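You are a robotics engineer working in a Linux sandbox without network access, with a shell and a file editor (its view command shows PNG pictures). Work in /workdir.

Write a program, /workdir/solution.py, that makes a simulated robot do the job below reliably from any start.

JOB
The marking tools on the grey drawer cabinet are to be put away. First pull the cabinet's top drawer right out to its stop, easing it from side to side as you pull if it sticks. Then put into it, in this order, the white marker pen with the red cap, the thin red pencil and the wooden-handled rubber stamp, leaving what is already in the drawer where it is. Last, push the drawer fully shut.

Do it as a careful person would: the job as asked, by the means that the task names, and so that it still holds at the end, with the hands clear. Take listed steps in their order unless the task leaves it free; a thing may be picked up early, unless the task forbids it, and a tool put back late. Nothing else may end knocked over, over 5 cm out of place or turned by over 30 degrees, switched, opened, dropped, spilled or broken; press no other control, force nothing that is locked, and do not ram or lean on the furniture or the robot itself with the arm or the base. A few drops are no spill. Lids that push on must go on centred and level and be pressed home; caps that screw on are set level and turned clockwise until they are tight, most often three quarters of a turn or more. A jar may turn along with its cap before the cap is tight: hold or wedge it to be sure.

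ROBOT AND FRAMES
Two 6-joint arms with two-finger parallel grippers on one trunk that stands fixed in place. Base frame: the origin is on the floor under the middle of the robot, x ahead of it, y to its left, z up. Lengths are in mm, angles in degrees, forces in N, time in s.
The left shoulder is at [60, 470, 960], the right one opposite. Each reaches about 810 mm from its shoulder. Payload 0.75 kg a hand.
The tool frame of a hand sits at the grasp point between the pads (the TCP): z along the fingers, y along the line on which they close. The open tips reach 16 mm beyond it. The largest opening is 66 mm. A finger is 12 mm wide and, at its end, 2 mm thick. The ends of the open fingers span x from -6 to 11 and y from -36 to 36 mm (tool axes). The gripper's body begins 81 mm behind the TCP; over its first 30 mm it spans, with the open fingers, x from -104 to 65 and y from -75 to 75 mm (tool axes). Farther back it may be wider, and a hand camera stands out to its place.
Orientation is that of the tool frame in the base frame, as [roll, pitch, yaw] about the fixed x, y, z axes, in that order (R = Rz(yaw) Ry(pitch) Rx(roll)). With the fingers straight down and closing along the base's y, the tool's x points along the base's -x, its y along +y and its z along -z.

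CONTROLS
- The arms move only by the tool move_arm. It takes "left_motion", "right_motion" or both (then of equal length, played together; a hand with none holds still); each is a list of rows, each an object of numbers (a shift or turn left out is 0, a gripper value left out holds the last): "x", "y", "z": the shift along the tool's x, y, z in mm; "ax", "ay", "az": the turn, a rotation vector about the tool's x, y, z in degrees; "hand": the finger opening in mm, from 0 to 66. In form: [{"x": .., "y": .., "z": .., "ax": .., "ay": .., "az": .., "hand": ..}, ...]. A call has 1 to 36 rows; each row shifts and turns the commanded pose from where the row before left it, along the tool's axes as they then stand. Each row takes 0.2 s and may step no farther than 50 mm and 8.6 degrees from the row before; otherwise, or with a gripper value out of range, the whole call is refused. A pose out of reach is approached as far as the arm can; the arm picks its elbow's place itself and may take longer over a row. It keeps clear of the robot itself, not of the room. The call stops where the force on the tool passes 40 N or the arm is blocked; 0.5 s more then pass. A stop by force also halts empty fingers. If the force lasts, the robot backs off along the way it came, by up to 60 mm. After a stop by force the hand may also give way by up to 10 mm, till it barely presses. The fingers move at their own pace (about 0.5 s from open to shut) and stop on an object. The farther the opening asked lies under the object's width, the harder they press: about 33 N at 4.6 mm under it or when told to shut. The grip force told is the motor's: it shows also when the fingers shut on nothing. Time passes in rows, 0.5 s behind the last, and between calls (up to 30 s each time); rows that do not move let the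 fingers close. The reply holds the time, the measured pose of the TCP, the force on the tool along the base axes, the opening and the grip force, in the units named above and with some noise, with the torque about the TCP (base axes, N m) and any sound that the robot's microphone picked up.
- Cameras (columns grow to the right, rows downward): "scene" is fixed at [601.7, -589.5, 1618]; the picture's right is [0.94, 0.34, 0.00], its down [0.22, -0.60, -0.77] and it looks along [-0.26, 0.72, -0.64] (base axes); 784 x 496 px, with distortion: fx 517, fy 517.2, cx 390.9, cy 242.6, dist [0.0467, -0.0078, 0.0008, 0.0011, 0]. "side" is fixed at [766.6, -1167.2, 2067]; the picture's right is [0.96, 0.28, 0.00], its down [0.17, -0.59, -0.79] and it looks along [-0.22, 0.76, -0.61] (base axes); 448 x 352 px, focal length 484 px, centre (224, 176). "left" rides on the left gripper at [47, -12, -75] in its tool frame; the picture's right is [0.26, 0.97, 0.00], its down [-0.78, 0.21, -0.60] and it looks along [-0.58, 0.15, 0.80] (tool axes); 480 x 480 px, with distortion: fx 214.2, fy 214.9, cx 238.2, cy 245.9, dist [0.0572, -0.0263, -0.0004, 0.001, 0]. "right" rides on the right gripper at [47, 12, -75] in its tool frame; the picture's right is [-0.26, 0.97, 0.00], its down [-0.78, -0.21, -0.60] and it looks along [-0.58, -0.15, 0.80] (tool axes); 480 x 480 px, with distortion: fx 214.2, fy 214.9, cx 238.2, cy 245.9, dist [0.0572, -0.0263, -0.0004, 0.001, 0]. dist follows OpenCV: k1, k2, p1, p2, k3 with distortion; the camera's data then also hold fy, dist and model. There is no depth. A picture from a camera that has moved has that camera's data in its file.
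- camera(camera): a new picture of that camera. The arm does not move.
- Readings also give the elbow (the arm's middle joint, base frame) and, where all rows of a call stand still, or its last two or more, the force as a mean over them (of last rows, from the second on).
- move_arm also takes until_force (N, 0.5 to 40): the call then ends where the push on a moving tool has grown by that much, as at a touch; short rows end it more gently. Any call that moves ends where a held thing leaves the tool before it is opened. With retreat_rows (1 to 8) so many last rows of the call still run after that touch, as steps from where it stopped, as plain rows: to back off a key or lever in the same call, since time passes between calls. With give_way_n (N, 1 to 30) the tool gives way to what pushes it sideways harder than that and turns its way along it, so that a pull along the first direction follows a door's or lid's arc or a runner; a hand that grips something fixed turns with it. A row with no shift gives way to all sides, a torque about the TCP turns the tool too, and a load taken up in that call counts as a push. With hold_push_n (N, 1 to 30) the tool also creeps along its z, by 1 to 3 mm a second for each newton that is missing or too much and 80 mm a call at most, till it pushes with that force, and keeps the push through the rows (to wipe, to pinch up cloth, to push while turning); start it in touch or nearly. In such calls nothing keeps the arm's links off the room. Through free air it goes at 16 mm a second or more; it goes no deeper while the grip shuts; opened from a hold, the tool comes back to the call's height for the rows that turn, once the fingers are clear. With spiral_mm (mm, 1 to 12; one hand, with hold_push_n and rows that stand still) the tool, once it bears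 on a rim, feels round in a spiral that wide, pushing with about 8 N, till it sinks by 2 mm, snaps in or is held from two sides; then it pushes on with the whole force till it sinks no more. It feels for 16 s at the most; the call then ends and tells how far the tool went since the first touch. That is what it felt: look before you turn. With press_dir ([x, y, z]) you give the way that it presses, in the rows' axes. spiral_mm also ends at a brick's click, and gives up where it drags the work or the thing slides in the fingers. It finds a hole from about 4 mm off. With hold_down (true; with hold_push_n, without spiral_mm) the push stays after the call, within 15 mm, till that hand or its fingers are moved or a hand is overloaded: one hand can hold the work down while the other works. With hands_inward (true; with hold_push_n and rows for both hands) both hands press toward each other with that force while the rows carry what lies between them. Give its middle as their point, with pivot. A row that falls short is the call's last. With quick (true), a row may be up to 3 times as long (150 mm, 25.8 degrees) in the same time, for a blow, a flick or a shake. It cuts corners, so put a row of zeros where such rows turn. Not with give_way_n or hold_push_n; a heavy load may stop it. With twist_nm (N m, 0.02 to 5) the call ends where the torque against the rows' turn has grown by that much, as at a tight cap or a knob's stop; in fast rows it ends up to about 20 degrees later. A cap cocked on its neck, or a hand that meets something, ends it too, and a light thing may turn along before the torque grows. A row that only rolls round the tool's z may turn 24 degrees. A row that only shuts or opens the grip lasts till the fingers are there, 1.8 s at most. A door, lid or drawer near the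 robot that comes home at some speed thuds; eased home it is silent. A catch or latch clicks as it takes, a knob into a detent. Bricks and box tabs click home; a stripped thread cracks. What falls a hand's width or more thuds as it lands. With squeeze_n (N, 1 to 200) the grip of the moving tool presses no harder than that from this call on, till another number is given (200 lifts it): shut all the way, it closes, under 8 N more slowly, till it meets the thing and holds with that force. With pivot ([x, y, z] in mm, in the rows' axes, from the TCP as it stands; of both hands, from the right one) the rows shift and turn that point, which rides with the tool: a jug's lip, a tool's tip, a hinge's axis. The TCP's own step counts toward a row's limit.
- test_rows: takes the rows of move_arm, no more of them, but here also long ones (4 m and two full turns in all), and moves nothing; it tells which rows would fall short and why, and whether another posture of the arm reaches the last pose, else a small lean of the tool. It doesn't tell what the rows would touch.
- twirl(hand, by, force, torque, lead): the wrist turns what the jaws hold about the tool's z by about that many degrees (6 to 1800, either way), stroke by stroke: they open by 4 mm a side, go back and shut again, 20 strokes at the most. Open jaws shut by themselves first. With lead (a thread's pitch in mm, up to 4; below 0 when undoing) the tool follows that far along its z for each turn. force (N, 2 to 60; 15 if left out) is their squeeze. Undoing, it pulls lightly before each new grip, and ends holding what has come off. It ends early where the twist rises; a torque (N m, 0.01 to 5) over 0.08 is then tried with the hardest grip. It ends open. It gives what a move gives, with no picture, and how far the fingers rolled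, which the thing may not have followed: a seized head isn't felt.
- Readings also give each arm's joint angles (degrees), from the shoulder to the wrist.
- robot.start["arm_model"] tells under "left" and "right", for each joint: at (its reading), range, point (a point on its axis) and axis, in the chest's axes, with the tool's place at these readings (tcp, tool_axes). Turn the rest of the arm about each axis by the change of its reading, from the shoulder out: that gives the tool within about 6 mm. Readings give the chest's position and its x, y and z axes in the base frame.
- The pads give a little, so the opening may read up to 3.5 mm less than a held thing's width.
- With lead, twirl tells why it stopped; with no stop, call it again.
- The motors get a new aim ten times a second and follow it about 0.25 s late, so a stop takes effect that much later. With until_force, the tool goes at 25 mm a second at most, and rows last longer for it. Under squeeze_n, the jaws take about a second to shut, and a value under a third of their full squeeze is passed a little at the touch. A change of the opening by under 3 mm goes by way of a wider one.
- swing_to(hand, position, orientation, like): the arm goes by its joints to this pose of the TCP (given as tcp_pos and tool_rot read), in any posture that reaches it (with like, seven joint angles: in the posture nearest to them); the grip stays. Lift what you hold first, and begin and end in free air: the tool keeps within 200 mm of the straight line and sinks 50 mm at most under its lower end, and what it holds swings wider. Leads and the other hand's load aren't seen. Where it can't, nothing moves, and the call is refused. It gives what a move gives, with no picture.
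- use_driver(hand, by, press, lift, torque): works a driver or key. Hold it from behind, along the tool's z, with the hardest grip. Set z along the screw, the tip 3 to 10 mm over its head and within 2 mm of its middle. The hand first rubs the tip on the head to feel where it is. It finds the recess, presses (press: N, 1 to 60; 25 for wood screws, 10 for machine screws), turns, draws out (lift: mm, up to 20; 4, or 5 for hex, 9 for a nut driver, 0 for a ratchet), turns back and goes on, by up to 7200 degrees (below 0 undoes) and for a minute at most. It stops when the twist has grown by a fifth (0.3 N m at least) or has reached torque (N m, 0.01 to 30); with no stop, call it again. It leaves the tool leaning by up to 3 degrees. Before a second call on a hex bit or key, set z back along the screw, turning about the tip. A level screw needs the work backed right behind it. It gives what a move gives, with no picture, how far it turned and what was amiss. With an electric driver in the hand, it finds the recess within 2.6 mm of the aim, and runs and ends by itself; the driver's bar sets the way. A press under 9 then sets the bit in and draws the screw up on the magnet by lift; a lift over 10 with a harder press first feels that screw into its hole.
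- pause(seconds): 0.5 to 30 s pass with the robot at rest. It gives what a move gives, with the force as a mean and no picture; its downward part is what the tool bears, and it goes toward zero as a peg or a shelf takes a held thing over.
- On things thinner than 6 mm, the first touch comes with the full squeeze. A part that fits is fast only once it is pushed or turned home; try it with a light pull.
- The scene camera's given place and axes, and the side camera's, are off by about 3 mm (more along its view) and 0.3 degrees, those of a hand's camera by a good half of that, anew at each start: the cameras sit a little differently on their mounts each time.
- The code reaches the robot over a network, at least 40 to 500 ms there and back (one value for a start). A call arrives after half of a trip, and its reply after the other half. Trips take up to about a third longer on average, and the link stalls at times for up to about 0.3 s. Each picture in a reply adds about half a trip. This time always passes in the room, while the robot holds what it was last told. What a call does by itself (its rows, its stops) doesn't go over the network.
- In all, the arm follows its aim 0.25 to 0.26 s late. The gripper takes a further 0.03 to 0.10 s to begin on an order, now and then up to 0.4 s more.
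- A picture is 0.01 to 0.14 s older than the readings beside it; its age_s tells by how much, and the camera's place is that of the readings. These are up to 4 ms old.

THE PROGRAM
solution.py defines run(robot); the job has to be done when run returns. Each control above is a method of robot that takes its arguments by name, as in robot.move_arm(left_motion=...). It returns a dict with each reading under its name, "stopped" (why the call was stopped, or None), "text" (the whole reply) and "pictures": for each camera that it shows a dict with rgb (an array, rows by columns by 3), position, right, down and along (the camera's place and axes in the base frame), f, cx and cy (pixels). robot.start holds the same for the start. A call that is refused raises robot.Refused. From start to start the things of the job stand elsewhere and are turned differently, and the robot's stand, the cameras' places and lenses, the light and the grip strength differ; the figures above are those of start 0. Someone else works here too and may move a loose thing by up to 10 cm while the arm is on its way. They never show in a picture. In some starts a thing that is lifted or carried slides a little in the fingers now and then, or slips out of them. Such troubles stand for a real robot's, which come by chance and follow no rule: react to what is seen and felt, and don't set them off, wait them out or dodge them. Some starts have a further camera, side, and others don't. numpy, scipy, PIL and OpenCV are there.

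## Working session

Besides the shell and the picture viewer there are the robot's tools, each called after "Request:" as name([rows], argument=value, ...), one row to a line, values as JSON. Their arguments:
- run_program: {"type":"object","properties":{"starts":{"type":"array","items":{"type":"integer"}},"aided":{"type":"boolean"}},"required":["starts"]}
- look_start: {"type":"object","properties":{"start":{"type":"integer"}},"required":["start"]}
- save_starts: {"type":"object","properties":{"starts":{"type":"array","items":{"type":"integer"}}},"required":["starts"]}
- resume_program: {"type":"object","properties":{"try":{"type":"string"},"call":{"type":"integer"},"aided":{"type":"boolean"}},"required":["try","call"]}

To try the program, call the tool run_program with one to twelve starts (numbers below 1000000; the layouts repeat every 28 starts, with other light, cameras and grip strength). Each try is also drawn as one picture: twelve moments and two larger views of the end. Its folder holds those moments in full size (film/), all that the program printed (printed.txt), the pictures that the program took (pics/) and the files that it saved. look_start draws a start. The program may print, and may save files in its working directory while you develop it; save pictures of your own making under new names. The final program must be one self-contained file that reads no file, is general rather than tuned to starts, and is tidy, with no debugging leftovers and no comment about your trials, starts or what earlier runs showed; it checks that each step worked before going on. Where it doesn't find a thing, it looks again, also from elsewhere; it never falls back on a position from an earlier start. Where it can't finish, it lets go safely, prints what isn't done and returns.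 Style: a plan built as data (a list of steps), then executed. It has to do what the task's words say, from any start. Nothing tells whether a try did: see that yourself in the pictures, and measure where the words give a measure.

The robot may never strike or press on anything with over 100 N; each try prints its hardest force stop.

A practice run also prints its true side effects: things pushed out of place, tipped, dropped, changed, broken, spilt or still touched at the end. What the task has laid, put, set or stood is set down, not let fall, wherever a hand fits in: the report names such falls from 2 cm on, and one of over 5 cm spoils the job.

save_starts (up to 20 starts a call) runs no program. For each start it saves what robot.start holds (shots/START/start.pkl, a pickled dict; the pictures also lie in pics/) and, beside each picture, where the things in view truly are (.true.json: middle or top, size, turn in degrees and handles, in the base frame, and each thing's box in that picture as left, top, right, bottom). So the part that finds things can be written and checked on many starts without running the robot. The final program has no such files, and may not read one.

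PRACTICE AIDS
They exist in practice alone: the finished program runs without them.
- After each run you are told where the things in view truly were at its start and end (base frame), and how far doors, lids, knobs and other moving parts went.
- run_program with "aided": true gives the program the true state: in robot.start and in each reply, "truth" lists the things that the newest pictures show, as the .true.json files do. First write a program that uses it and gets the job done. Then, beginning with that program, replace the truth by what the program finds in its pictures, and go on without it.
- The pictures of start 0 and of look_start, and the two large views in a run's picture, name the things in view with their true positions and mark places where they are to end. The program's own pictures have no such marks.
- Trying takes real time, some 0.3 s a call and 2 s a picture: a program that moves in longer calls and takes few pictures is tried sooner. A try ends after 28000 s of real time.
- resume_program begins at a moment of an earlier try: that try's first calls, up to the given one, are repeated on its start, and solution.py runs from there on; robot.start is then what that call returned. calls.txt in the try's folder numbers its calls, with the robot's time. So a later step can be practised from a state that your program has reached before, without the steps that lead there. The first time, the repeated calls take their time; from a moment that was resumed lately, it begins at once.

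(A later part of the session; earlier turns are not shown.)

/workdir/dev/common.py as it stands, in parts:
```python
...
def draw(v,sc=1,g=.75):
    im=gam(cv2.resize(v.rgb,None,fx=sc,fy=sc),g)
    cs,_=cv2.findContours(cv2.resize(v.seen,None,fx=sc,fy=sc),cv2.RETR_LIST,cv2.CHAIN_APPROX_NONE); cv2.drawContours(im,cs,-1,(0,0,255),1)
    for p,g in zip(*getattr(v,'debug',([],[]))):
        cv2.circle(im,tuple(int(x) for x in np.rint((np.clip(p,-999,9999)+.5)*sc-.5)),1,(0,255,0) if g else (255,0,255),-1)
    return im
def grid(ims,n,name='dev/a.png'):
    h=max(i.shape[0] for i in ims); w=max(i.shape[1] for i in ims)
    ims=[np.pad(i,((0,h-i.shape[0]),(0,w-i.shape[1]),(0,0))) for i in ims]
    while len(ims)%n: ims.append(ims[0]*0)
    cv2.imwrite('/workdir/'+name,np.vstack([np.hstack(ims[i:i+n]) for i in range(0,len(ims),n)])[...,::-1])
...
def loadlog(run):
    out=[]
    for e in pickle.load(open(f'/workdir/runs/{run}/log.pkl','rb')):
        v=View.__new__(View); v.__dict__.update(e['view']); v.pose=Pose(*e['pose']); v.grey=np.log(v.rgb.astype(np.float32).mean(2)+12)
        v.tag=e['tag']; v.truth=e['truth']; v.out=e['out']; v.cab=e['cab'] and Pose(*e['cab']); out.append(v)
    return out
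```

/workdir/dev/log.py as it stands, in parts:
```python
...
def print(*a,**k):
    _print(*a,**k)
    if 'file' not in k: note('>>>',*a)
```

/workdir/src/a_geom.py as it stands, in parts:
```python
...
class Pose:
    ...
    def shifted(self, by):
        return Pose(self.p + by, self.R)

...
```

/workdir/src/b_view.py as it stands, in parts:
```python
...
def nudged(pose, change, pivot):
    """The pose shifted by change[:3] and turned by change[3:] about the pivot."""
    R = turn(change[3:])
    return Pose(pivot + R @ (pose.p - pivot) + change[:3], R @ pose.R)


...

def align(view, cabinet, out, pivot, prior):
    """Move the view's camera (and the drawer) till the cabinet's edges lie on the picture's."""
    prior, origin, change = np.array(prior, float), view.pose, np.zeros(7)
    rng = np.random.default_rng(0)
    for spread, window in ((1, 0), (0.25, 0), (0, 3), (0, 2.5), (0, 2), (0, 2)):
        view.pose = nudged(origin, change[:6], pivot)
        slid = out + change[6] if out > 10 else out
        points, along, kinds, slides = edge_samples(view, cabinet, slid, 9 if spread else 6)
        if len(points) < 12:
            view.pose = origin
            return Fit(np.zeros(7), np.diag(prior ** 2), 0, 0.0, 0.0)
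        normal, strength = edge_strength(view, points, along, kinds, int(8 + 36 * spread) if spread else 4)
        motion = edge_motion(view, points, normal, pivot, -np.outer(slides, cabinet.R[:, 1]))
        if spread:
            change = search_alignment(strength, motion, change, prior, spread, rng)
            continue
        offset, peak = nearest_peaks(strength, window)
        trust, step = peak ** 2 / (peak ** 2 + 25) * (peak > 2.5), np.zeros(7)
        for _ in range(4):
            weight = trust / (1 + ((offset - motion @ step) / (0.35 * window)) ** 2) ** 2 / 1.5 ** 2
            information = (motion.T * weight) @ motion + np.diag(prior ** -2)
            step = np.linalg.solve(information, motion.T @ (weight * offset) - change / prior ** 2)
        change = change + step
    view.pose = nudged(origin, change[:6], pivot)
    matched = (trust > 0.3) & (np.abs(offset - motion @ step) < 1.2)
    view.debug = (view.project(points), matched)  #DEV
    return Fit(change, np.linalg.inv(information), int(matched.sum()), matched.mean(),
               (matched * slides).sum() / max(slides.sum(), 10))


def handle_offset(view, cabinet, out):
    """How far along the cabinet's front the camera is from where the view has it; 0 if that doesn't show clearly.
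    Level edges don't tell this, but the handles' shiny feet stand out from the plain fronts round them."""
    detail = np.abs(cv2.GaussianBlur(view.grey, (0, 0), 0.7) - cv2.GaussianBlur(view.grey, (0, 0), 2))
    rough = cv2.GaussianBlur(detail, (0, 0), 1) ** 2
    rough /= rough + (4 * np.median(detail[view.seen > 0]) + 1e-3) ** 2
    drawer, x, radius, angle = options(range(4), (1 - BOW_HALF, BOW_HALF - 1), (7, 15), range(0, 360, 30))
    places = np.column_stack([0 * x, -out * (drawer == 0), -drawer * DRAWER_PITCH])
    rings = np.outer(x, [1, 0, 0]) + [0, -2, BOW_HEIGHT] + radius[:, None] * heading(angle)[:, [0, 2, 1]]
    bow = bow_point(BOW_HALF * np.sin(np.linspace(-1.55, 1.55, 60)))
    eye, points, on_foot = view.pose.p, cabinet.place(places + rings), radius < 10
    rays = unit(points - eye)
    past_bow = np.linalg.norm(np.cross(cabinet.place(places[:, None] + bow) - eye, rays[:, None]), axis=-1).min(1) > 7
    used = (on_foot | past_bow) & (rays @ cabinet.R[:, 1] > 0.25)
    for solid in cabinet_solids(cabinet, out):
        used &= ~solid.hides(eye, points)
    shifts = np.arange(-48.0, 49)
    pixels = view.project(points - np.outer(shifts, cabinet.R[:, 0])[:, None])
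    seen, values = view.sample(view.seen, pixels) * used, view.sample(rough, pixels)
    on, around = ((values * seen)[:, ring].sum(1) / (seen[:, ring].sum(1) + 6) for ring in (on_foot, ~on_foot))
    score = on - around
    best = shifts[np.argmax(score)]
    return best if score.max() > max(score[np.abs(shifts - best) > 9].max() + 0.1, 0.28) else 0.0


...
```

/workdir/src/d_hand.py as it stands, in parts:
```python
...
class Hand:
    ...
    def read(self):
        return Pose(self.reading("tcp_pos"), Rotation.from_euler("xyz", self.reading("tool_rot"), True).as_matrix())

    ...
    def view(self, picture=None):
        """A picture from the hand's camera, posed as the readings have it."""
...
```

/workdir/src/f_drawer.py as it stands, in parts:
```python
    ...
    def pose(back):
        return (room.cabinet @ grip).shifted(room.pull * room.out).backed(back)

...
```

View /workdir/dev/a.png

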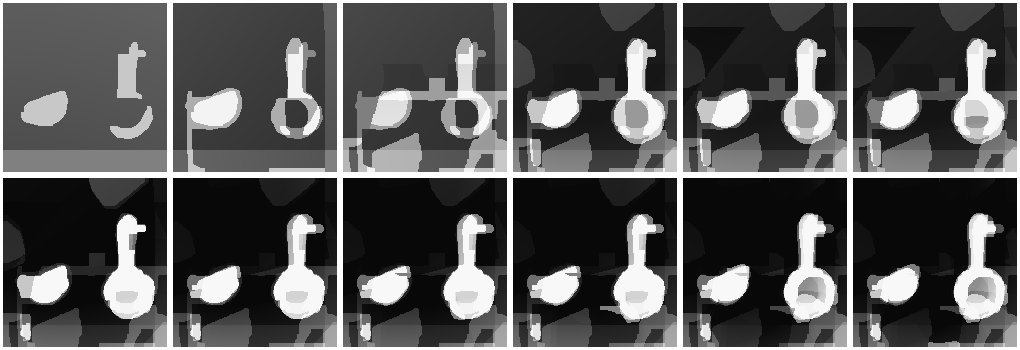

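```bash
cd /workdir; python3 - <<'E'
import pickle,numpy as np,cv2
np.set_printoptions(precision=1,suppress=True)
L=pickle.load(open('/workdir/runs/028_start93/log.pkl','rb'))
raw=[e for e in L if len(e.get('clutter',[]))>=1]
print(len(raw))
for e in raw[:12]: print(e['tag'], {k:(np.round(v[0][:3] if isinstance(v,(tuple,list)) and hasattr(v[0],'__len__') else 0)) for k,v in e['tools'].items()} if isinstance(e['tools'],dict) else e['tools'])
ims=[(np.clip(e['clutter'][0].astype(float),-2,2)*60+128).astype(np.uint8)[::-1] for e in raw[:12]]
ims=[np.pad(i,3,constant_values=255) for i in ims]
cv2.imwrite('/workdir/dev/a.png',np.vstack([np.hstack(ims[:6]),np.hstack(ims[6:12])]))
E
grep -n "scan\|found\|look" runs/028_start93/log.txt | sed -n 1,60p | cut -c1-220
```

```text
19
look1 {'marker': np.int64(0), 'pencil': np.int64(0), 'stamp': np.int64(0)}
look2 {'marker': np.int64(0), 'pencil': np.int64(0), 'stamp': np.int64(0)}
look9 {'marker': np.int64(0), 'pencil': np.int64(0), 'stamp': np.int64(0)}
look10 {'marker': np.int64(0), 'pencil': np.int64(0), 'stamp': np.int64(0)}
look11 {'marker': np.int64(0), 'pencil': np.int64(0), 'stamp': np.int64(0)}
look12 {'marker': np.int64(0), 'stamp': np.int64(0)}
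look13 {'stamp': np.int64(0), 'marker': np.int64(0), 'pencil': np.int64(0)}
look14 {'stamp': np.int64(0), 'marker': np.int64(0), 'pencil': np.int64(0)}
look15 {'stamp': np.int64(0), 'marker': np.int64(0), 'pencil': np.int64(0)}
look16 {'stamp': np.int64(0), 'marker': np.int64(0), 'pencil': np.int64(0)}
look17 {'stamp': np.int64(0), 'marker': np.int64(0), 'pencil': np.int64(0)}
look18 {'stamp': np.int64(0), 'marker': np.int64(0), 'pencil': np.int64(0)}
2:   found marker 0 [-51.   97.5 959. ] q 0.43 s 1.0 vs truth 
3:   found pencil 0 [-153.3  146.9  954. ] q 0.51 s 1.0 vs truth 
4:   found stamp 0 [-160.2   47.7 1012. ] q 0.76 s 1.0 vs truth 
5:   scan 1 ['marker', 'pencil', 'stamp'] [[([0.0, 225.0], [420.0, 450.0])]]
6:   found marker 0 [-49.5  97.9 959. ] q 0.69 s 1.0 vs truth 
7:   found pencil 0 [-148.8  150.6  954. ] q 0.66 s 1.0 vs truth 
8:   found stamp 0 [-156.3   46.6 1012. ] q 0.72 s 1.0 vs truth 
9:   scan 2 ['marker', 'pencil', 'stamp'] [[([169.0, 254.0], [22.0, 28.0]), ([174.0, 279.0], [12.0, 22.0])]]
14: look3 l err [0. 0. 0. 0. 0. 0.] chg [ -2.3 -21.    1.    2.1  -2.3   0.    0. ] sd [9.4 1.  0.6 0.2 0.3 0.6 1. ] 110 0.4 0.0
18: look4 l err [  1.7 -21.1   1.    2.1  -2.3   0. ] chg [-0.5  1.3  1.4  0.  -0.7  0.1  0. ] sd [4.5 0.4 0.7 0.3 0.4 0.3 1. ] 72 0.34 0.0
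32: look5 l err [  2.2 -19.5   2.4   2.1  -3.    0.1] chg [ 1.   3.7  1.2  0.1  0.2  0.2 -0.6] sd [4.2 1.6 0.9 0.2 0.3 0.5 1.3] 111 0.44 0.52
38: look6 r err [0. 0. 0. 0. 0. 0.] chg [ 4.8 -8.   4.2 -1.2 -2.8 -0.1 -2.7] sd [1.5 1.2 0.7 0.2 0.1 0.3 1.1] 170 0.81 0.82
45: look7 r err [ 5.8 -8.   4.2 -1.2 -2.8 -0.1] chg [ 0.  -0.1  0.  -0.1  0.   0.1  0.1] sd [1.2 0.7 0.4 0.2 0.1 0.2 0.7] 173 0.88 0.84
74: look8 r err [ 5.6 -7.8  4.  -1.3 -2.6 -0. ] chg [ 4.4 -4.3  2.5 -0.7 -1.8  0.2 -1.1] sd [1.4 3.5 0.5 0.2 0.1 0.3 3.1] 197 0.89 0.83
78:   found marker 0 [-49.5  97.9 959. ] q 0.72 s 1.0 vs truth 
79:   found pencil 0 [-149.7  150.   954. ] q 0.67 s 1.0 vs truth 
80:   found stamp 0 [-156.3   46.5 1012. ] q 0.73 s 1.0 vs truth 
81:   scan 9 ['marker', 'pencil', 'stamp'] [[([169.0, 254.0], [22.0, 28.0]), ([174.0, 279.0], [12.0, 22.0])], [([0.0, -153.0], [340.0, 390.0])]]
82:   found marker 0 [-51.1  97.4 959. ] q 0.4 s 1.0 vs truth 
83:   found pencil 0 [-154.1  146.4  954. ] q 0.46 s 1.0 vs truth 
84:   found stamp 0 [-160.    47.8 1012. ] q 0.76 s 1.0 vs truth 
85:   scan 10 ['marker', 'pencil', 'stamp'] [[([-28.0, 38.0], [12.0, 12.0]), ([-28.0, 60.0], [12.0, 32.0]), ([-26.0, 92.0], [12.0, 32.0]), ([-24.0, 124.0], [16.0, 32.0]), ([-24.0, 156.0], [16.0, 32.0]), ([169.0, 254.0], 
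87: look11 l err [ -2.8 -15.3   3.5   2.2  -2.7   0.4] chg [ 2.   7.9  5.1 -1.4 -0.9 -0.4 -0. ] sd [1.5 1.9 2.3 0.2 0.3 0.1 1. ] 124 0.41 0.37
88:   found marker 0 [-36.  71. 959.] q 0.74 s 1.0 vs truth 
89:   found pencil 0 [-145.7  127.5  954. ] q 0.85 s 0.69 vs truth 
90:   found stamp 0 [-151.4    7.9 1012. ] q 0.72 s 1.0 vs truth 
91:   scan 11 ['marker', 'pencil', 'stamp'] [[([173.0, 254.0], [14.0, 28.0]), ([174.0, 279.0], [12.0, 22.0]), ([175.0, 298.0], [10.0, 4.0]), ([173.0, 316.0], [14.0, 32.0]), ([171.0, 348.0], [18.0, 32.0]), ([171.0, 380.0]
93: look12 l err [ 2.   7.9  5.1 -1.4 -0.9 -0.4] chg [ 1.6 -6.9 -6.   3.1 -1.5 -1.5 -0.2] sd [1.1 0.4 0.6 0.1 0.2 0.1 0.9] 222 0.74 0.8
94:   found stamp 0 [-156.2   48.8 1012. ] q 0.88 s 0.93 vs truth 
95:   scan 12 ['marker', 'stamp'] [[([-60.0, 38.0], [12.0, 12.0]), ([-61.0, 60.0], [14.0, 32.0]), ([-61.0, 92.0], [10.0, 32.0]), ([-62.0, 111.0], [8.0, 6.0]), ([173.0, 254.0], [14.0, 28.0]), ([174.0, 279.0], [12.0, 22.0]
96:>>> done: look at the top and into the drawer
105: look13 l err [ 2.7 -2.4 -3.   2.3 -2.  -1.7] chg [-1.2 -2.7  3.8  0.5 -0.3 -0.4  0. ] sd [1.4 1.4 1.  0.2 0.3 0.1 1. ] 152 0.64 0.65
106:   found marker 0 [-51.   96.7 959. ] q 0.87 s 1.0 vs truth 
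107:   found pencil 0 [-151.9  147.6  954. ] q 0.86 s 1.0 vs truth 
108:   found stamp 0 [-156.5   47.4 1012. ] q 0.86 s 1.0 vs truth 
109:   scan 13 ['stamp', 'marker', 'pencil'] [[([173.0, 234.0], [14.0, 4.0]), ([166.0, 252.0], [28.0, 32.0]), ([166.0, 284.0], [28.0, 32.0]), ([167.0, 316.0], [26.0, 32.0]), ([166.0, 348.0], [28.0, 32.0]), ([166.0, 380.0
111: look14 l err [ 0.5 -4.2  1.9  1.8 -1.6 -1.4] chg [ 2.9  0.3  1.6  1.   1.1 -0.8  0. ] sd [0.7 2.  2.  0.4 0.2 0.1 1. ] 182 0.86 0.24
112:   found marker 0 [-49.8  96.1 959. ] q 0.83 s 1.0 vs truth 
113:   found pencil 0 [-152.4  147.1  954. ] q 0.82 s 1.0 vs truth 
114:   found stamp 0 [-157.    51.8 1012. ] q 0.79 s 0.95 vs truth 
115:   scan 14 ['stamp', 'marker', 'pencil'] [[([173.0, 234.0], [14.0, 4.0]), ([166.0, 252.0], [28.0, 32.0]), ([166.0, 284.0], [28.0, 32.0]), ([167.0, 316.0], [26.0, 32.0]), ([167.0, 348.0], [26.0, 32.0]), ([171.0, 380.0
117: look15 l err [ 3.3 -3.2  3.2  2.6 -0.3 -2. ] chg [ 0.6 -3.  -4.9  1.1 -1.9 -0.7 -0. ] sd [1.  0.4 0.5 0.1 0.2 0.1 0.9] 240 0.75 0.8
118:   found marker 0 [-48.5  98.5 959. ] q 0.67 s 0.26 vs truth 
119:   found stamp 0 [-156.7   47.9 1012. ] q 0.9 s 0.96 vs truth 
120:   scan 15 ['stamp', 'marker', 'pencil'] [[([173.0, 234.0], [14.0, 4.0]), ([166.0, 252.0], [28.0, 32.0]), ([166.0, 284.0], [28.0, 32.0]), ([167.0, 316.0], [26.0, 32.0]), ([167.0, 348.0], [26.0, 32.0]), ([171.0, 380.0
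122: look16 l err [ 2.5 -4.9 -3.   2.6 -2.  -1.8] chg [-0.1 -0.8  1.6  0.  -1.7  0.3 -0. ] sd [1.3 2.  2.2 0.8 0.4 0.2 1. ] 130 0.72 0.85
123:   found marker 0 [-80.8 193.6 959. ] q -0.35 s 0.71 vs truth 
124:   found pencil 0 [-149.9  153.4  954. ] q 0.9 s 1.0 vs truth 
125:   found stamp 0 [-156.4   48.2 1012. ] q 0.86 s 1.0 vs truth 
126:   scan 16 ['stamp', 'marker', 'pencil'] [[([173.0, 234.0], [14.0, 4.0]), ([166.0, 252.0], [28.0, 32.0]), ([166.0, 284.0], [28.0, 32.0]), ([167.0, 316.0], [26.0, 32.0]), ([167.0, 348.0], [26.0, 32.0]), ([171.0, 380.0
129: look17 l err [ 2.4 -5.6 -1.3  2.6 -3.7 -1.4] chg [ 1.6 -1.5 -2.6  0.8  1.7 -0.4  0. ] sd [1.9 1.7 0.8 0.2 0.3 0.4 1. ] 104 0.7 0.67
130:   found marker 0 [-47.6  97.1 959. ] q 0.83 s 1.0 vs truth 
131:   found pencil 0 [-151.2  148.9  954. ] q 0.87 s 0.62 vs truth 
132:   found stamp 0 [-148.7   58.  1012. ] q 0.55 s 0.61 vs truth 
133:   scan 17 ['stamp', 'marker', 'pencil'] [[([173.0, 234.0], [14.0, 4.0]), ([166.0, 252.0], [28.0, 32.0]), ([166.0, 284.0], [28.0, 32.0]), ([167.0, 316.0], [26.0, 32.0]), ([167.0, 348.0], [26.0, 32.0]), ([171.0, 380.0
137: look18 l err [ 3.1 -5.1 -3.5  2.4 -0.7 -1.4] chg [-0.7  1.1 -0.1  0.1 -0.5 -0.3  0. ] sd [2.3 2.2 1.2 0.2 0.4 0.9 1. ] 63 0.78 0.93
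138:   found marker 0 [-47.   98.1 959. ] q 0.79 s 1.0 vs truth 
139:   found pencil 0 [-55.3 161.2 954. ] q -0.19 s 0.07 vs truth 
140:   found stamp 1 [-166.7   57.2  965. ] q 0.64 s 0.16 vs truth 
141:   scan 18 ['stamp', 'marker', 'pencil'] [[([173.0, 234.0], [14.0, 4.0]), ([166.0, 252.0], [28.0, 32.0]), ([166.0, 284.0], [28.0, 32.0]), ([167.0, 316.0], [26.0, 32.0]), ([167.0, 348.0], [26.0, 32.0]), ([171.0, 380.0
```

View /workdir/dev/a.png

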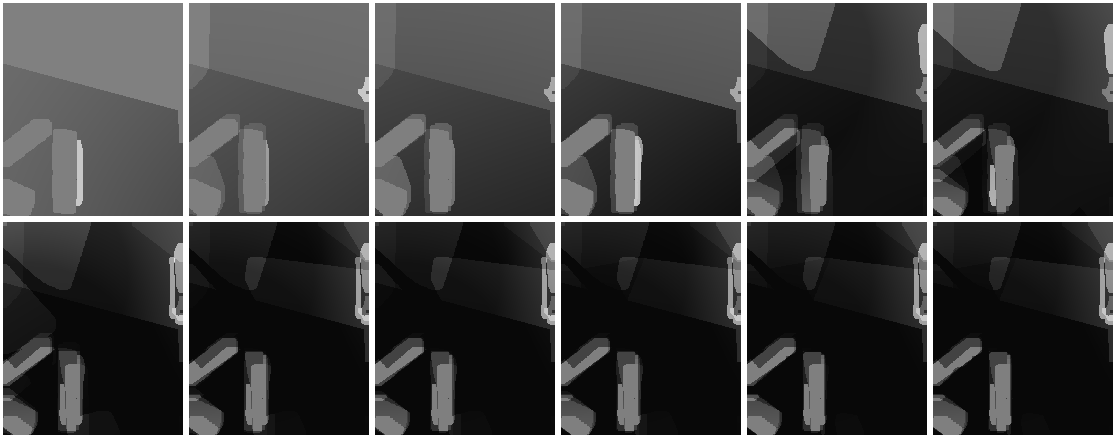

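```bash
cd /workdir; cat dev/t38.py; python dev/t38.py 028_start93 11,12,3,4
```

```text
exec(open('/workdir/dev/fake.py').read())
ims=[]
for v in loadlog(sys.argv[1]):
    if v.tag[4:] in sys.argv[2].split(','):
        im=draw(v,1.3,.75); cv2.putText(im,v.tag,(5,600),0,.7,(255,255,0),2); ims.append(im)
grid(ims,3)
```

View /workdir/dev/a.png

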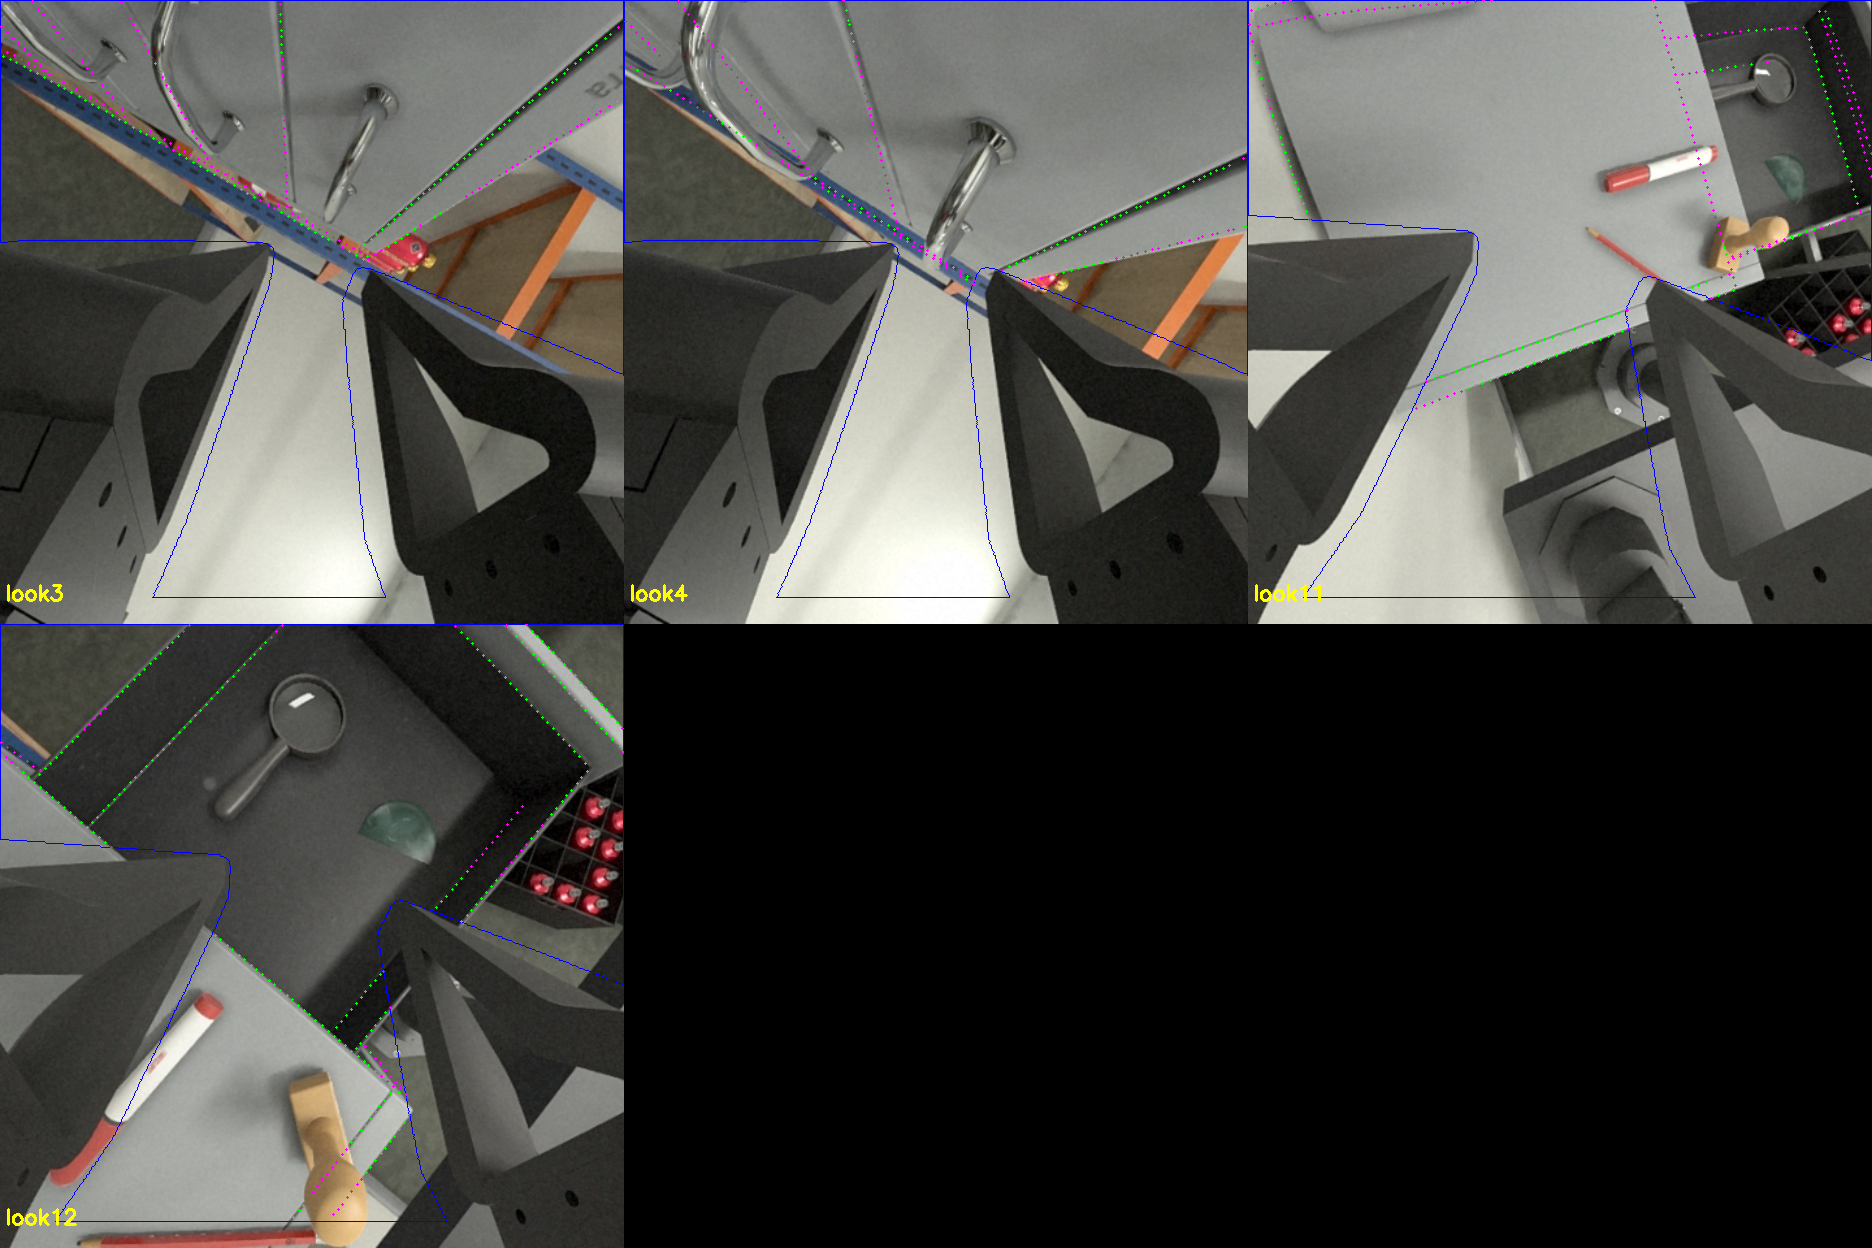

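```bash
cd /workdir; cat dev/t35.py; cat dev/common.py | head -60; cat src/[h-z]_*.py 2>/dev/null | head -5; grep -n "def note_look" -A22 dev/*.py | head -50
```

```text
# usage: t30.py "variant code" : perturb and re-align
import os; os.environ['OMP_NUM_THREADS']=os.environ['OPENBLAS_NUM_THREADS']='1'
exec(open('/workdir/dev/fake.py').read())
cv2.setNumThreads(1)
PRIOR=np.array([8,8,6,2.8,2.8,2.8]); SIG=np.array([12,12,7,2.8,2.8,2.8]); SIGO=np.array([6,6,5,2.5,2.5,2.5])
FEET=True
exec(sys.argv[1] if len(sys.argv)>1 else '')
S=pickle.load(open('dev/views.pkl','rb'))
G=pickle.load(open('dev/hs2.pkl','rb'))
def fix(i,s):
    if not s['handle']: return s
    b,p,q=G[i]
    if p<max(q+.1,.28): return None
    d=b*s['cab'][1][:,0]; return dict(s,pose=(s['pose'][0]+d,s['pose'][1]),tcp=s['tcp']+d)
S=[x for x in (fix(i,s) for i,s in enumerate(S)) if x]
def mk(s):
    v=View.__new__(View); v.rgb,v.seen,v.lens,v.dist=s['rgb'],s['seen'],s['lens'],s['dist']; v.grey=np.log(v.rgb.astype(np.float32).mean(2)+12); v.pose=Pose(*s['pose']); v.pivot=s['tcp']; return v
def one(i):
    s=S[i]; v=mk(s); C=Pose(*s['cab']); true=v.pose; rel=true.local(s['tcp'])
    e=np.random.default_rng(i).normal(size=6)*(SIG if s['handle'] else SIGO)
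    v.pose=nudged(true,e,s['tcp']); t=time.process_time()
    fit=align(v,C,s['out'],s['tcp']+e[:3],(*PRIOR,4 if s['handle'] else 1))
    if FEET and s['handle'] and fit.is_good: v.pose=v.pose.shifted(C.R[:,0]*handle_offset(v,C,s['out']+fit.change[6]*(s['out']>10)))
    d=(v.pose.place([rel])[0]-s['tcp'])@C.R
    return np.r_[d,e[:3]@C.R,fit.is_good,time.process_time()-t,np.sqrt(np.diag(fit.doubt))[:3]]
from multiprocessing import Pool
with Pool(2) as p: Rr=np.array(p.map(one,range(len(S)),4))
pickle.dump(Rr,open('dev/res.pkl','wb'))
h=np.array([s['handle'] for s in S]); shut=np.array([s['out']<10 for s in S]); d=np.linalg.norm(Rr[:,:3],axis=1)
for name,m in (('handle shut',h&shut),('handle open',h&~shut),('other',~h)):
    print(name,m.sum(),'med',np.median(d[m]).round(1),'>5:',(d[m]>5).sum(),'>10:',(d[m]>10).sum(),'>15:',(d[m]>15).sum(),'notgood',(Rr[m,6]==0).sum(),'t',Rr[m,7].mean().round(2))
import sys,glob,json,pickle,time
exec(''.join(open(f).read() for f in sorted(glob.glob('/workdir/src/[a-y]_*.py'))))
np.set_printoptions(precision=1,suppress=True,linewidth=200)
def start(s): return pickle.load(open(f'/workdir/shots/{s}/start.pkl','rb'))
def truth(s):
    return {t['name']:t for f in glob.glob(f'/workdir/shots/{s}/pics/*.true.json') for t in json.load(open(f))['things']}
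def cab_of(t):
    o=unit(t['axis']); H=np.array(t['handles'][0])
    return Pose(np.array([H[0],H[1],0])-(41.5+t['now'])*o,np.column_stack([np.cross(-o,UP),-o,UP]))
def true_cab(s): return cab_of(truth(s)['top decal cabinet drawer'])
def gam(im,g=.7): return (255*(im/255.)**g).astype(np.uint8)
def draw(v,sc=1,g=.75):
    im=gam(cv2.resize(v.rgb,None,fx=sc,fy=sc),g)
    cs,_=cv2.findContours(cv2.resize(v.seen,None,fx=sc,fy=sc),cv2.RETR_LIST,cv2.CHAIN_APPROX_NONE); cv2.drawContours(im,cs,-1,(0,0,255),1)
    for p,g in zip(*getattr(v,'debug',([],[]))):
        cv2.circle(im,tuple(int(x) for x in np.rint((np.clip(p,-999,9999)+.5)*sc-.5)),1,(0,255,0) if g else (255,0,255),-1)
    return im
def grid(ims,n,name='dev/a.png'):
    h=max(i.shape[0] for i in ims); w=max(i.shape[1] for i in ims)
    ims=[np.pad(i,((0,h-i.shape[0]),(0,w-i.shape[1]),(0,0))) for i in ims]
    while len(ims)%n: ims.append(ims[0]*0)
    cv2.imwrite('/workdir/'+name,np.vstack([np.hstack(ims[i:i+n]) for i in range(0,len(ims),n)])[...,::-1])
def rpose(d,side): return Pose(np.array(d[side+'_tcp_pos'],float),Rotation.from_euler('xyz',d[side+'_tool_rot'],degrees=True).as_matrix())
_d=start(0); LK={s:Linkage(_d['arm_model'][s],np.array([0,0,960.])) for s in ('left','right')}
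def mkview(d,c):
    v=View(d['pictures'][c])
    if c in LK:
        P=rpose(d,c); v.pivot=P.p
        for f in np.split(P.place(finger_points(d[c+'_gripper_width'])),2): v.cover(f,5)
        v.seen[-20:]=0
    else:
        cube=np.array(list(product((-1,1),repeat=3)))*26
        for s in LK:
            P=rpose(d,s); links=LK[s].forward(LK[s].angles(P))[1]
            for a,b in ((LK[s].shoulder,links[5]),(links[5],links[-1])): v.cover(np.vstack([a+cube,b+cube]))
            v.cover(P.place(np.vstack([GRIPPER_BODY,finger_points(66)])))
    return v
TN={'marker':'marker pen','pencil':'pencil','stamp':'rubber stamp'}
def topgrey(v,C):
    P=C.place([(x,y,950) for x in range(-190,191,20) for y in range(15,440,20)]); uv=v.project(P); uv=uv[v.sample(v.seen,uv)>0]
    f=colour_features(v.rgb); return np.array([np.median(v.sample(f[...,k],uv)) for k in range(3)])

def loadlog(run):
    out=[]
    for e in pickle.load(open(f'/workdir/runs/{run}/log.pkl','rb')):
        v=View.__new__(View); v.__dict__.update(e['view']); v.pose=Pose(*e['pose']); v.grey=np.log(v.rgb.astype(np.float32).mean(2)+12)
        v.tag=e['tag']; v.truth=e['truth']; v.out=e['out']; v.cab=e['cab'] and Pose(*e['cab']); out.append(v)
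    return out
dev/fake.py:6:def note_look(*a): pass
dev/fake.py-7-def note_cabinet(*a): pass
dev/fake.py-8-class Fake:
dev/fake.py-9-    def __init__(s,n):
dev/fake.py-10-        s.start=start(n); s.P={k:rpose(s.start,k) for k in LK}; s.d=dict(s.start); s.rows=0; s.trace=[]
dev/fake.py-11-    def move_arm(s,left_motion=None,right_motion=None,**k):
dev/fake.py-12-        side='left' if left_motion else 'right'
dev/fake.py-13-        for r in left_motion or right_motion:
dev/fake.py-14-            p=np.array([r['x'],r['y'],r['z']]); a=np.array([r['ax'],r['ay'],r['az']])
dev/fake.py-15-            assert np.linalg.norm(p)<=50 and np.linalg.norm(a)<=8.6,(p,a)
dev/fake.py-16-            s.P[side]=s.P[side]@Pose(p,turn(a)); s.rows+=1; s.trace.append(s.P[side].p)
dev/fake.py-17-        s.d=dict(s.d); s.d[side+'_tcp_pos']=s.P[side].p; s.d[side+'_tool_rot']=Rotation.from_matrix(s.P[side].R).as_euler('xyz',True); s.d[side+'_gripper_width']=max(r['hand'],8)
dev/fake.py-18-        return s.d
dev/fake.py-19-STICTION=STICTION*0+1e-6
dev/fake.py-20-Hand.look=lambda s,*a,**k:(None,None)
dev/fake.py-21-def tbox(t,m=5): h=np.array(t['size'])/2+m; return Box(-h,h,Pose(np.array(t['centre']),turn(UP*t['yaw'])))
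dev/fake.py-22-def fakeroom(n):
dev/fake.py-23-    room=Room(Fake(n)); room.cabinet=true_cab(n); room.on_top=[tbox(t) for k,t in truth(n).items() if k in TN.values() or 'tape' in k]; return room
dev/fake.py-24-def note_found(*a): pass
dev/fake.py-25-def note_scan(*a): pass
dev/fake.py-26-Fake.Refused=RuntimeError
dev/fake.py-27-Fake.swing_to=lambda s,**k:s.d
dev/fake.py-28-def toolroom(n,rng=None):
--
dev/log.py:16:def note_look(h,v,fit,prior):
dev/log.py-17-    _S['n']+=1
dev/log.py-18-    note(f' look{_S["n"]}',h.side[0],'err',h.error,'chg',fit.change,'sd',np.sqrt(np.diag(fit.doubt)),fit.matched,fit.share,fit.drawer_share)
dev/log.py-19-    keep(f'look{_S["n"]}',v)
dev/log.py-20-def keep(tag,v):
dev/log.py-21-    r=_S.get('room')
dev/log.py-22-    _LOG.append(dict(tag=tag,view={k:x for k,x in v.__dict__.items() if k not in('pose','grey')},pose=(v.pose.p,v.pose.R),truth=dict(_S['truth']),out=r and r.out,cab=r and r.cabinet and (r.cabinet.p,r.cabinet.R)))
dev/log.py-23-def note_cabinet(room,merit):
dev/log.py-24-    _S['room']=room; _truth(room.robot.start); note('cabinet',room.cabinet and room.cabinet.p,merit)
dev/log.py-25-class Spy:
dev/log.py-26-    def __init__(s,r): s._r=r
dev/log.py-27-    def __getattr__(s,k): return getattr(s._r,k)
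dev/log.py-28-    def camera(s,**k):
dev/log.py-29-        rep=s._r.camera(**k); _truth(rep); return rep
dev/log.py-30-_run=run
dev/log.py-31-def run(robot):
dev/log.py-32-    t=_time.process_time()
dev/log.py-33-    try: _run(Spy(robot))
dev/log.py-34-    finally:
dev/log.py-35-        pickle.dump(_LOG,open('log.pkl','wb')); pickle.dump(_MOV,open('mov.pkl','wb')); note('cpu',_time.process_time()-t)
dev/log.py-36-_TN={'marker':'marker pen','pencil':'pencil','stamp':'rubber stamp'}
dev/log.py-37-def note_found(room,name,found,known):
dev/log.py-38-    if not found: return
```

```bash
cd /workdir; cat > dev/t40.py <<'E'
exec(open('/workdir/dev/fake.py').read())
import inspect
v=[x for x in loadlog('028_start93') if x.tag=='look11'][0]
chg=np.array([2,7.9,5.1,-1.4,-.9,-.4]); origin=nudged(v.pose.shifted(-chg[:3]),np.r_[0,0,0,-chg[3:]],v.pivot)
R0=np.random.default_rng
for seed in range(10):
    np.random.default_rng=lambda s=0:R0(seed)
    v.pose=origin; t=time.process_time(); f=align(v,v.cab,v.out,v.pivot,(8,8,6,2.8,2.8,2.8,1)); print(seed,f.change,f.matched,round(f.share,2),round(time.process_time()-t,2))
E
python dev/t40.py; grep -h "^ *look" runs/02[3-8]*/log.txt | awk '{print $(NF-1)}' | sort -n | awk '{a[NR]=$1} END{for(i=1;i<=20;i++) printf "%s ", a[int(NR*i/20)]; print NR}'
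```

```text
0 [ 2.   7.8  5.2 -1.4 -0.9 -0.4 -0. ] 126 0.42 0.74
1 [ 2.4  9.3  5.  -1.4 -0.8 -0.7 -0.1] 127 0.43 0.57
2 [ 2.1  6.7  6.4 -1.3 -0.9 -0.4 -0. ] 127 0.42 0.56
3 [ 2.   7.9  5.1 -1.4 -0.9 -0.4 -0. ] 124 0.41 0.55
4 [ 2.   8.   5.  -1.4 -0.9 -0.4 -0. ] 126 0.42 0.55
5 [ 2.1  6.6  6.4 -1.3 -0.9 -0.4 -0. ] 127 0.42 0.56
6 [ 1.9  8.2  4.8 -1.4 -0.9 -0.4 -0. ] 128 0.43 0.56
7 [ 2.1  6.7  6.4 -1.3 -0.9 -0.4 -0. ] 127 0.42 0.57
8 [ 2.1  6.7  6.4 -1.3 -0.9 -0.4 -0. ] 127 0.42 0.57
9 [ 1.9  8.4  4.9 -1.4 -0.9 -0.5 -0.1] 129 0.43 0.57
0.41 0.52 0.56 0.59 0.62 0.66 0.69 0.71 0.73 0.75 0.77 0.78 0.79 0.8 0.82 0.84 0.86 0.9 0.92 0.96 202
```

```bash
cd /workdir; cat > dev/t40.py <<'E'
exec(open('/workdir/dev/fake.py').read())
v=[x for x in loadlog('028_start93') if x.tag=='look11'][0]
chg=np.array([2,7.9,5.1,-1.4,-.9,-.4]); origin=nudged(v.pose.shifted(-chg[:3]),np.r_[0,0,0,-chg[3:]],v.pivot)
ims=[]
for pr in ((8,8,6,2.8,2.8,2.8,1),(12,12,9,4,4,4,1),(16,16,12,5.6,5.6,5.6,1)):
    v.pose=origin; t=time.process_time(); f=align(v,v.cab,v.out,v.pivot,pr); print(f.change,f.matched,round(f.share,2),round(time.process_time()-t,2)); ims.append(draw(v,1.3))
for e in ([2,-4,0,2,-2,-1],[2,-8,0,3,-2,-1],[2,-8,0,4,-2,-1]):
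    v.pose=nudged(origin,np.array(e,float),v.pivot); f=align(v,v.cab,v.out,v.pivot,(8,8,6,2.8,2.8,2.8,1)); print(e,f.change[:6]+e,f.matched,round(f.share,2)); ims.append(draw(v,1.3))
grid(ims,3)
E
python dev/t40.py
```

```text
[ 2.   7.8  5.2 -1.4 -0.9 -0.4 -0. ] 126 0.42 1.05
[ 3.9 12.  15.  -0.8 -0.7 -0.9  0. ] 138 0.43 0.67
[ 4.2 11.2 16.1 -0.7 -0.7 -0.9  0. ] 139 0.43 0.65
[2, -4, 0, 2, -2, -1] [-3.6  1.2  7.5 -0.5 -2.3 -0.7] 117 0.36
[2, -8, 0, 3, -2, -1] [ 3.  -1.6 -2.1  3.6 -0.4 -1.1] 150 0.68
[2, -8, 0, 4, -2, -1] [ 3.  -1.6 -2.3  3.6 -0.4 -1.1] 151 0.68
```

View /workdir/dev/a.png

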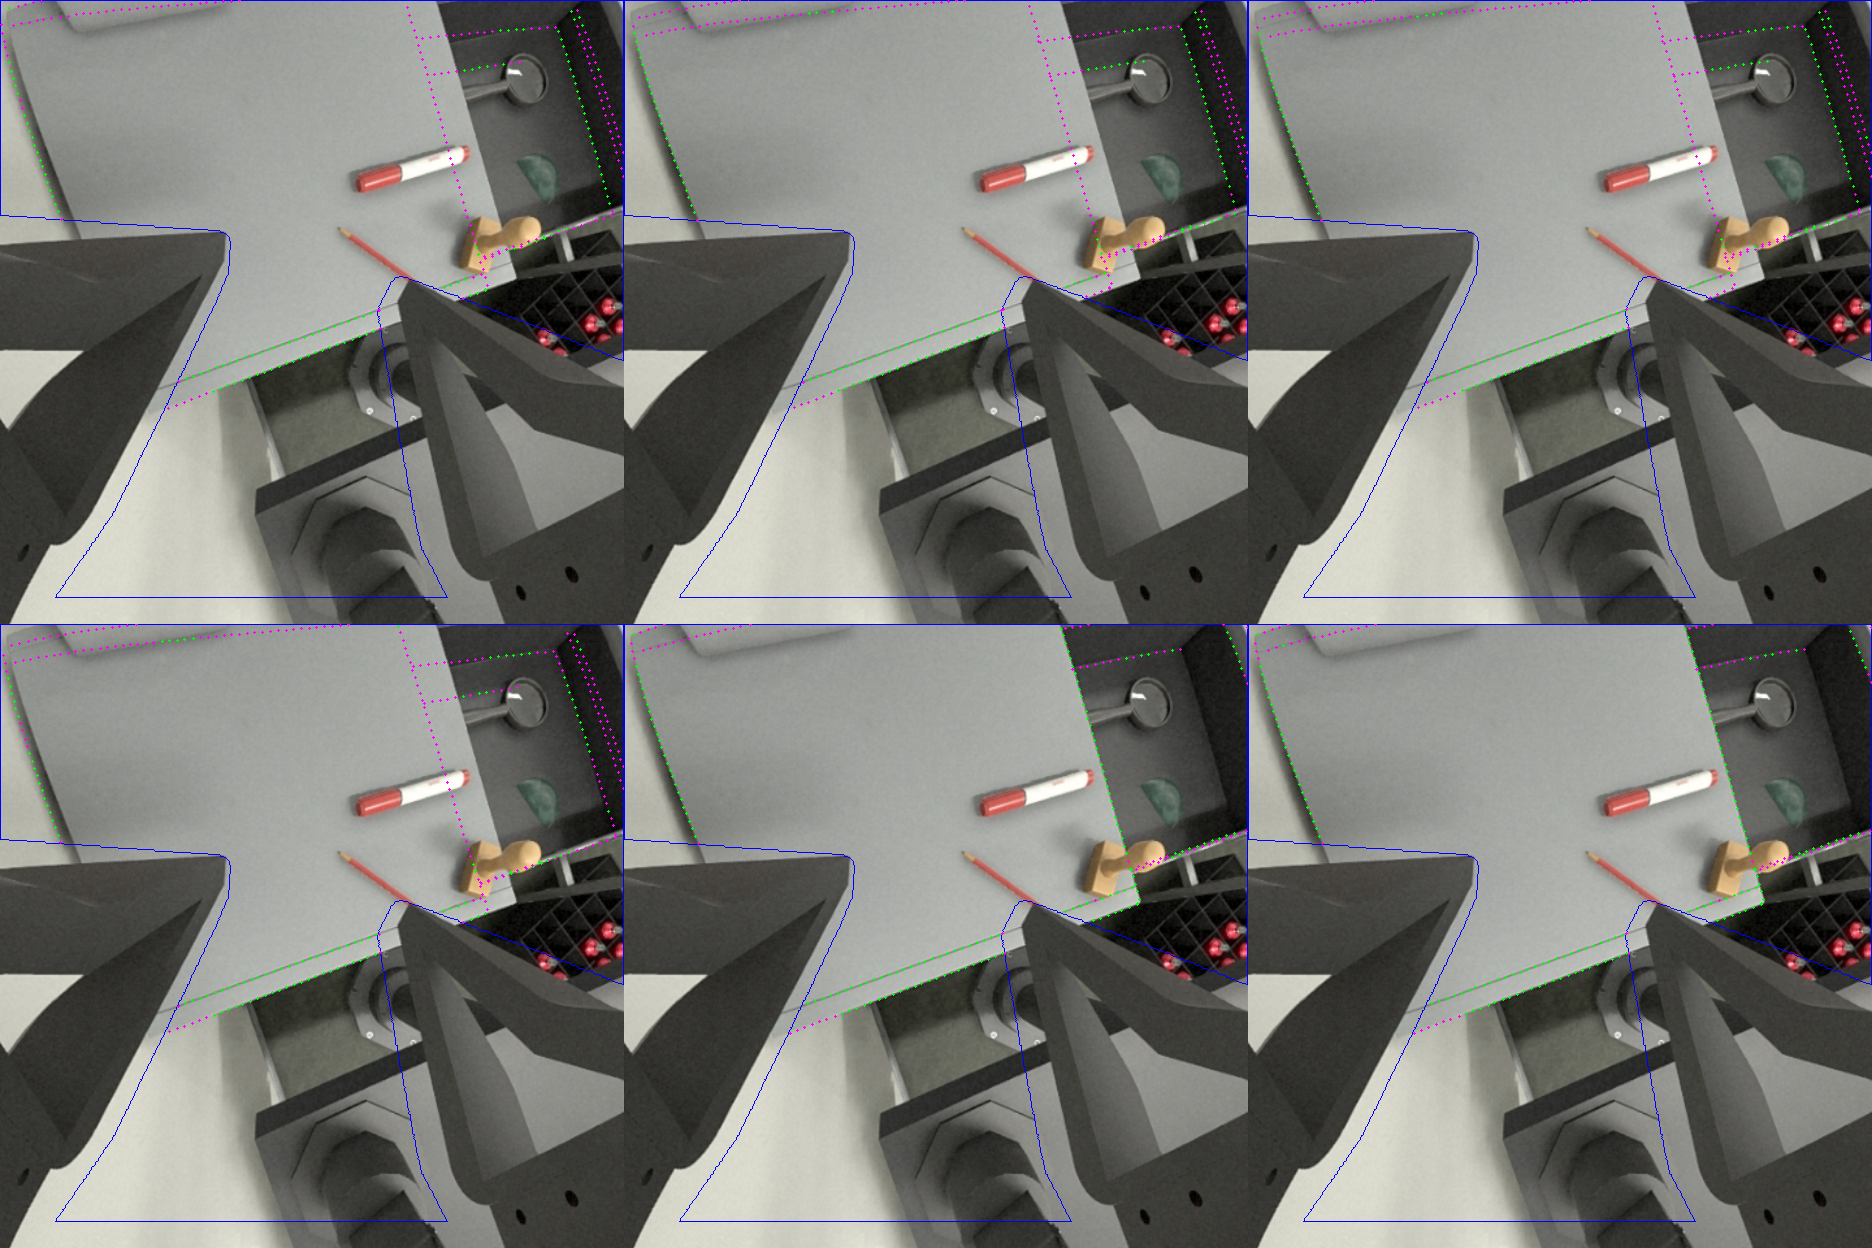

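```bash
cd /workdir; cat > dev/var1.py <<'E'
import inspect
src=open('/workdir/src/b_view.py').read(); i=src.index('def align('); j=src.index('def handle_offset')
exec(src[i:j].replace('def align(view, cabinet, out, pivot, prior)','def align0(view, cabinet, out, pivot, prior, change)').replace('prior, origin, change = np.array(prior, float), view.pose, np.zeros(7)','prior, origin = np.array(prior, float), view.pose'))
BAR=0.6; K=1.3; W=1
def align(view,cabinet,out,pivot,prior):
    origin,fits=view.pose,[]
    for a in (np.zeros(3),*origin.R.T[:2],*-origin.R.T[:2]):
        view.pose=origin; fits.append(align0(view,cabinet,out,pivot,prior,np.r_[0,0,0,K*a,0]*prior))
        if fits[0].share>BAR: break
    fit=max(fits,key=lambda f:f.matched*f.share-W*((f.change/prior)**2).sum())
    view.pose=nudged(origin,fit.change[:6],pivot); return fit
E
python dev/t35.py "PRIOR[:3]=12,12,8"; python dev/t35.py "PRIOR[:3]=12,12,8; exec(open('dev/var1.py').read())"
```

```text
handle shut 120 med 0.6 >5: 10 >10: 6 >15: 4 notgood 2 t 0.28
handle open 140 med 1.6 >5: 22 >10: 7 >15: 7 notgood 2 t 0.34
other 140 med 3.1 >5: 51 >10: 25 >15: 5 notgood 4 t 0.29
handle shut 120 med 0.6 >5: 7 >10: 4 >15: 3 notgood 1 t 0.57
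handle open 140 med 1.6 >5: 18 >10: 5 >15: 5 notgood 1 t 0.51
other 140 med 3.1 >5: 50 >10: 23 >15: 6 notgood 2 t 0.38
```

```bash
cd /workdir; python dev/t35.py "SIGO[3:]=3.2" | tail -1; python dev/t35.py "SIGO[3:]=3.2; exec(open('dev/var1.py').read())" | tail -1;  python dev/t35.py "SIGO[3:]=3.2; exec(open('dev/var1.py').read()); BAR=.7; K=1.6" | tail -1; grep -n "align(" src/*.py | cut -c1-170
```

```text
other 140 med 3.5 >5: 54 >10: 28 >15: 5 notgood 5 t 0.27
other 140 med 3.1 >5: 47 >10: 24 >15: 4 notgood 3 t 0.39
other 140 med 3.2 >5: 49 >10: 23 >15: 4 notgood 3 t 0.64
src/b_view.py:216:def align(view, cabinet, out, pivot, prior):
src/b_view.py:317:        fit = align(view, guess, 0, guess.place([(0, DEPTH / 2, TOP)])[0], (14, 14, 3, 0.3, 0.3, 2.2, 1))
src/b_view.py:319:        fit = align(view, guess, 0, view.pivot, (14, 14, 5, 2.5, 2.5, 3.5, 1))
src/d_hand.py:182:        fit = align(view, cabinet, out, view.pivot + expected[:3], (*prior, out_doubt))
src/e_room.py:211:        if align(view, cabinet, 0, view.pose.p, (5, 5, 5, 0.4, 0.4, 0.4, 1)).is_good:
```

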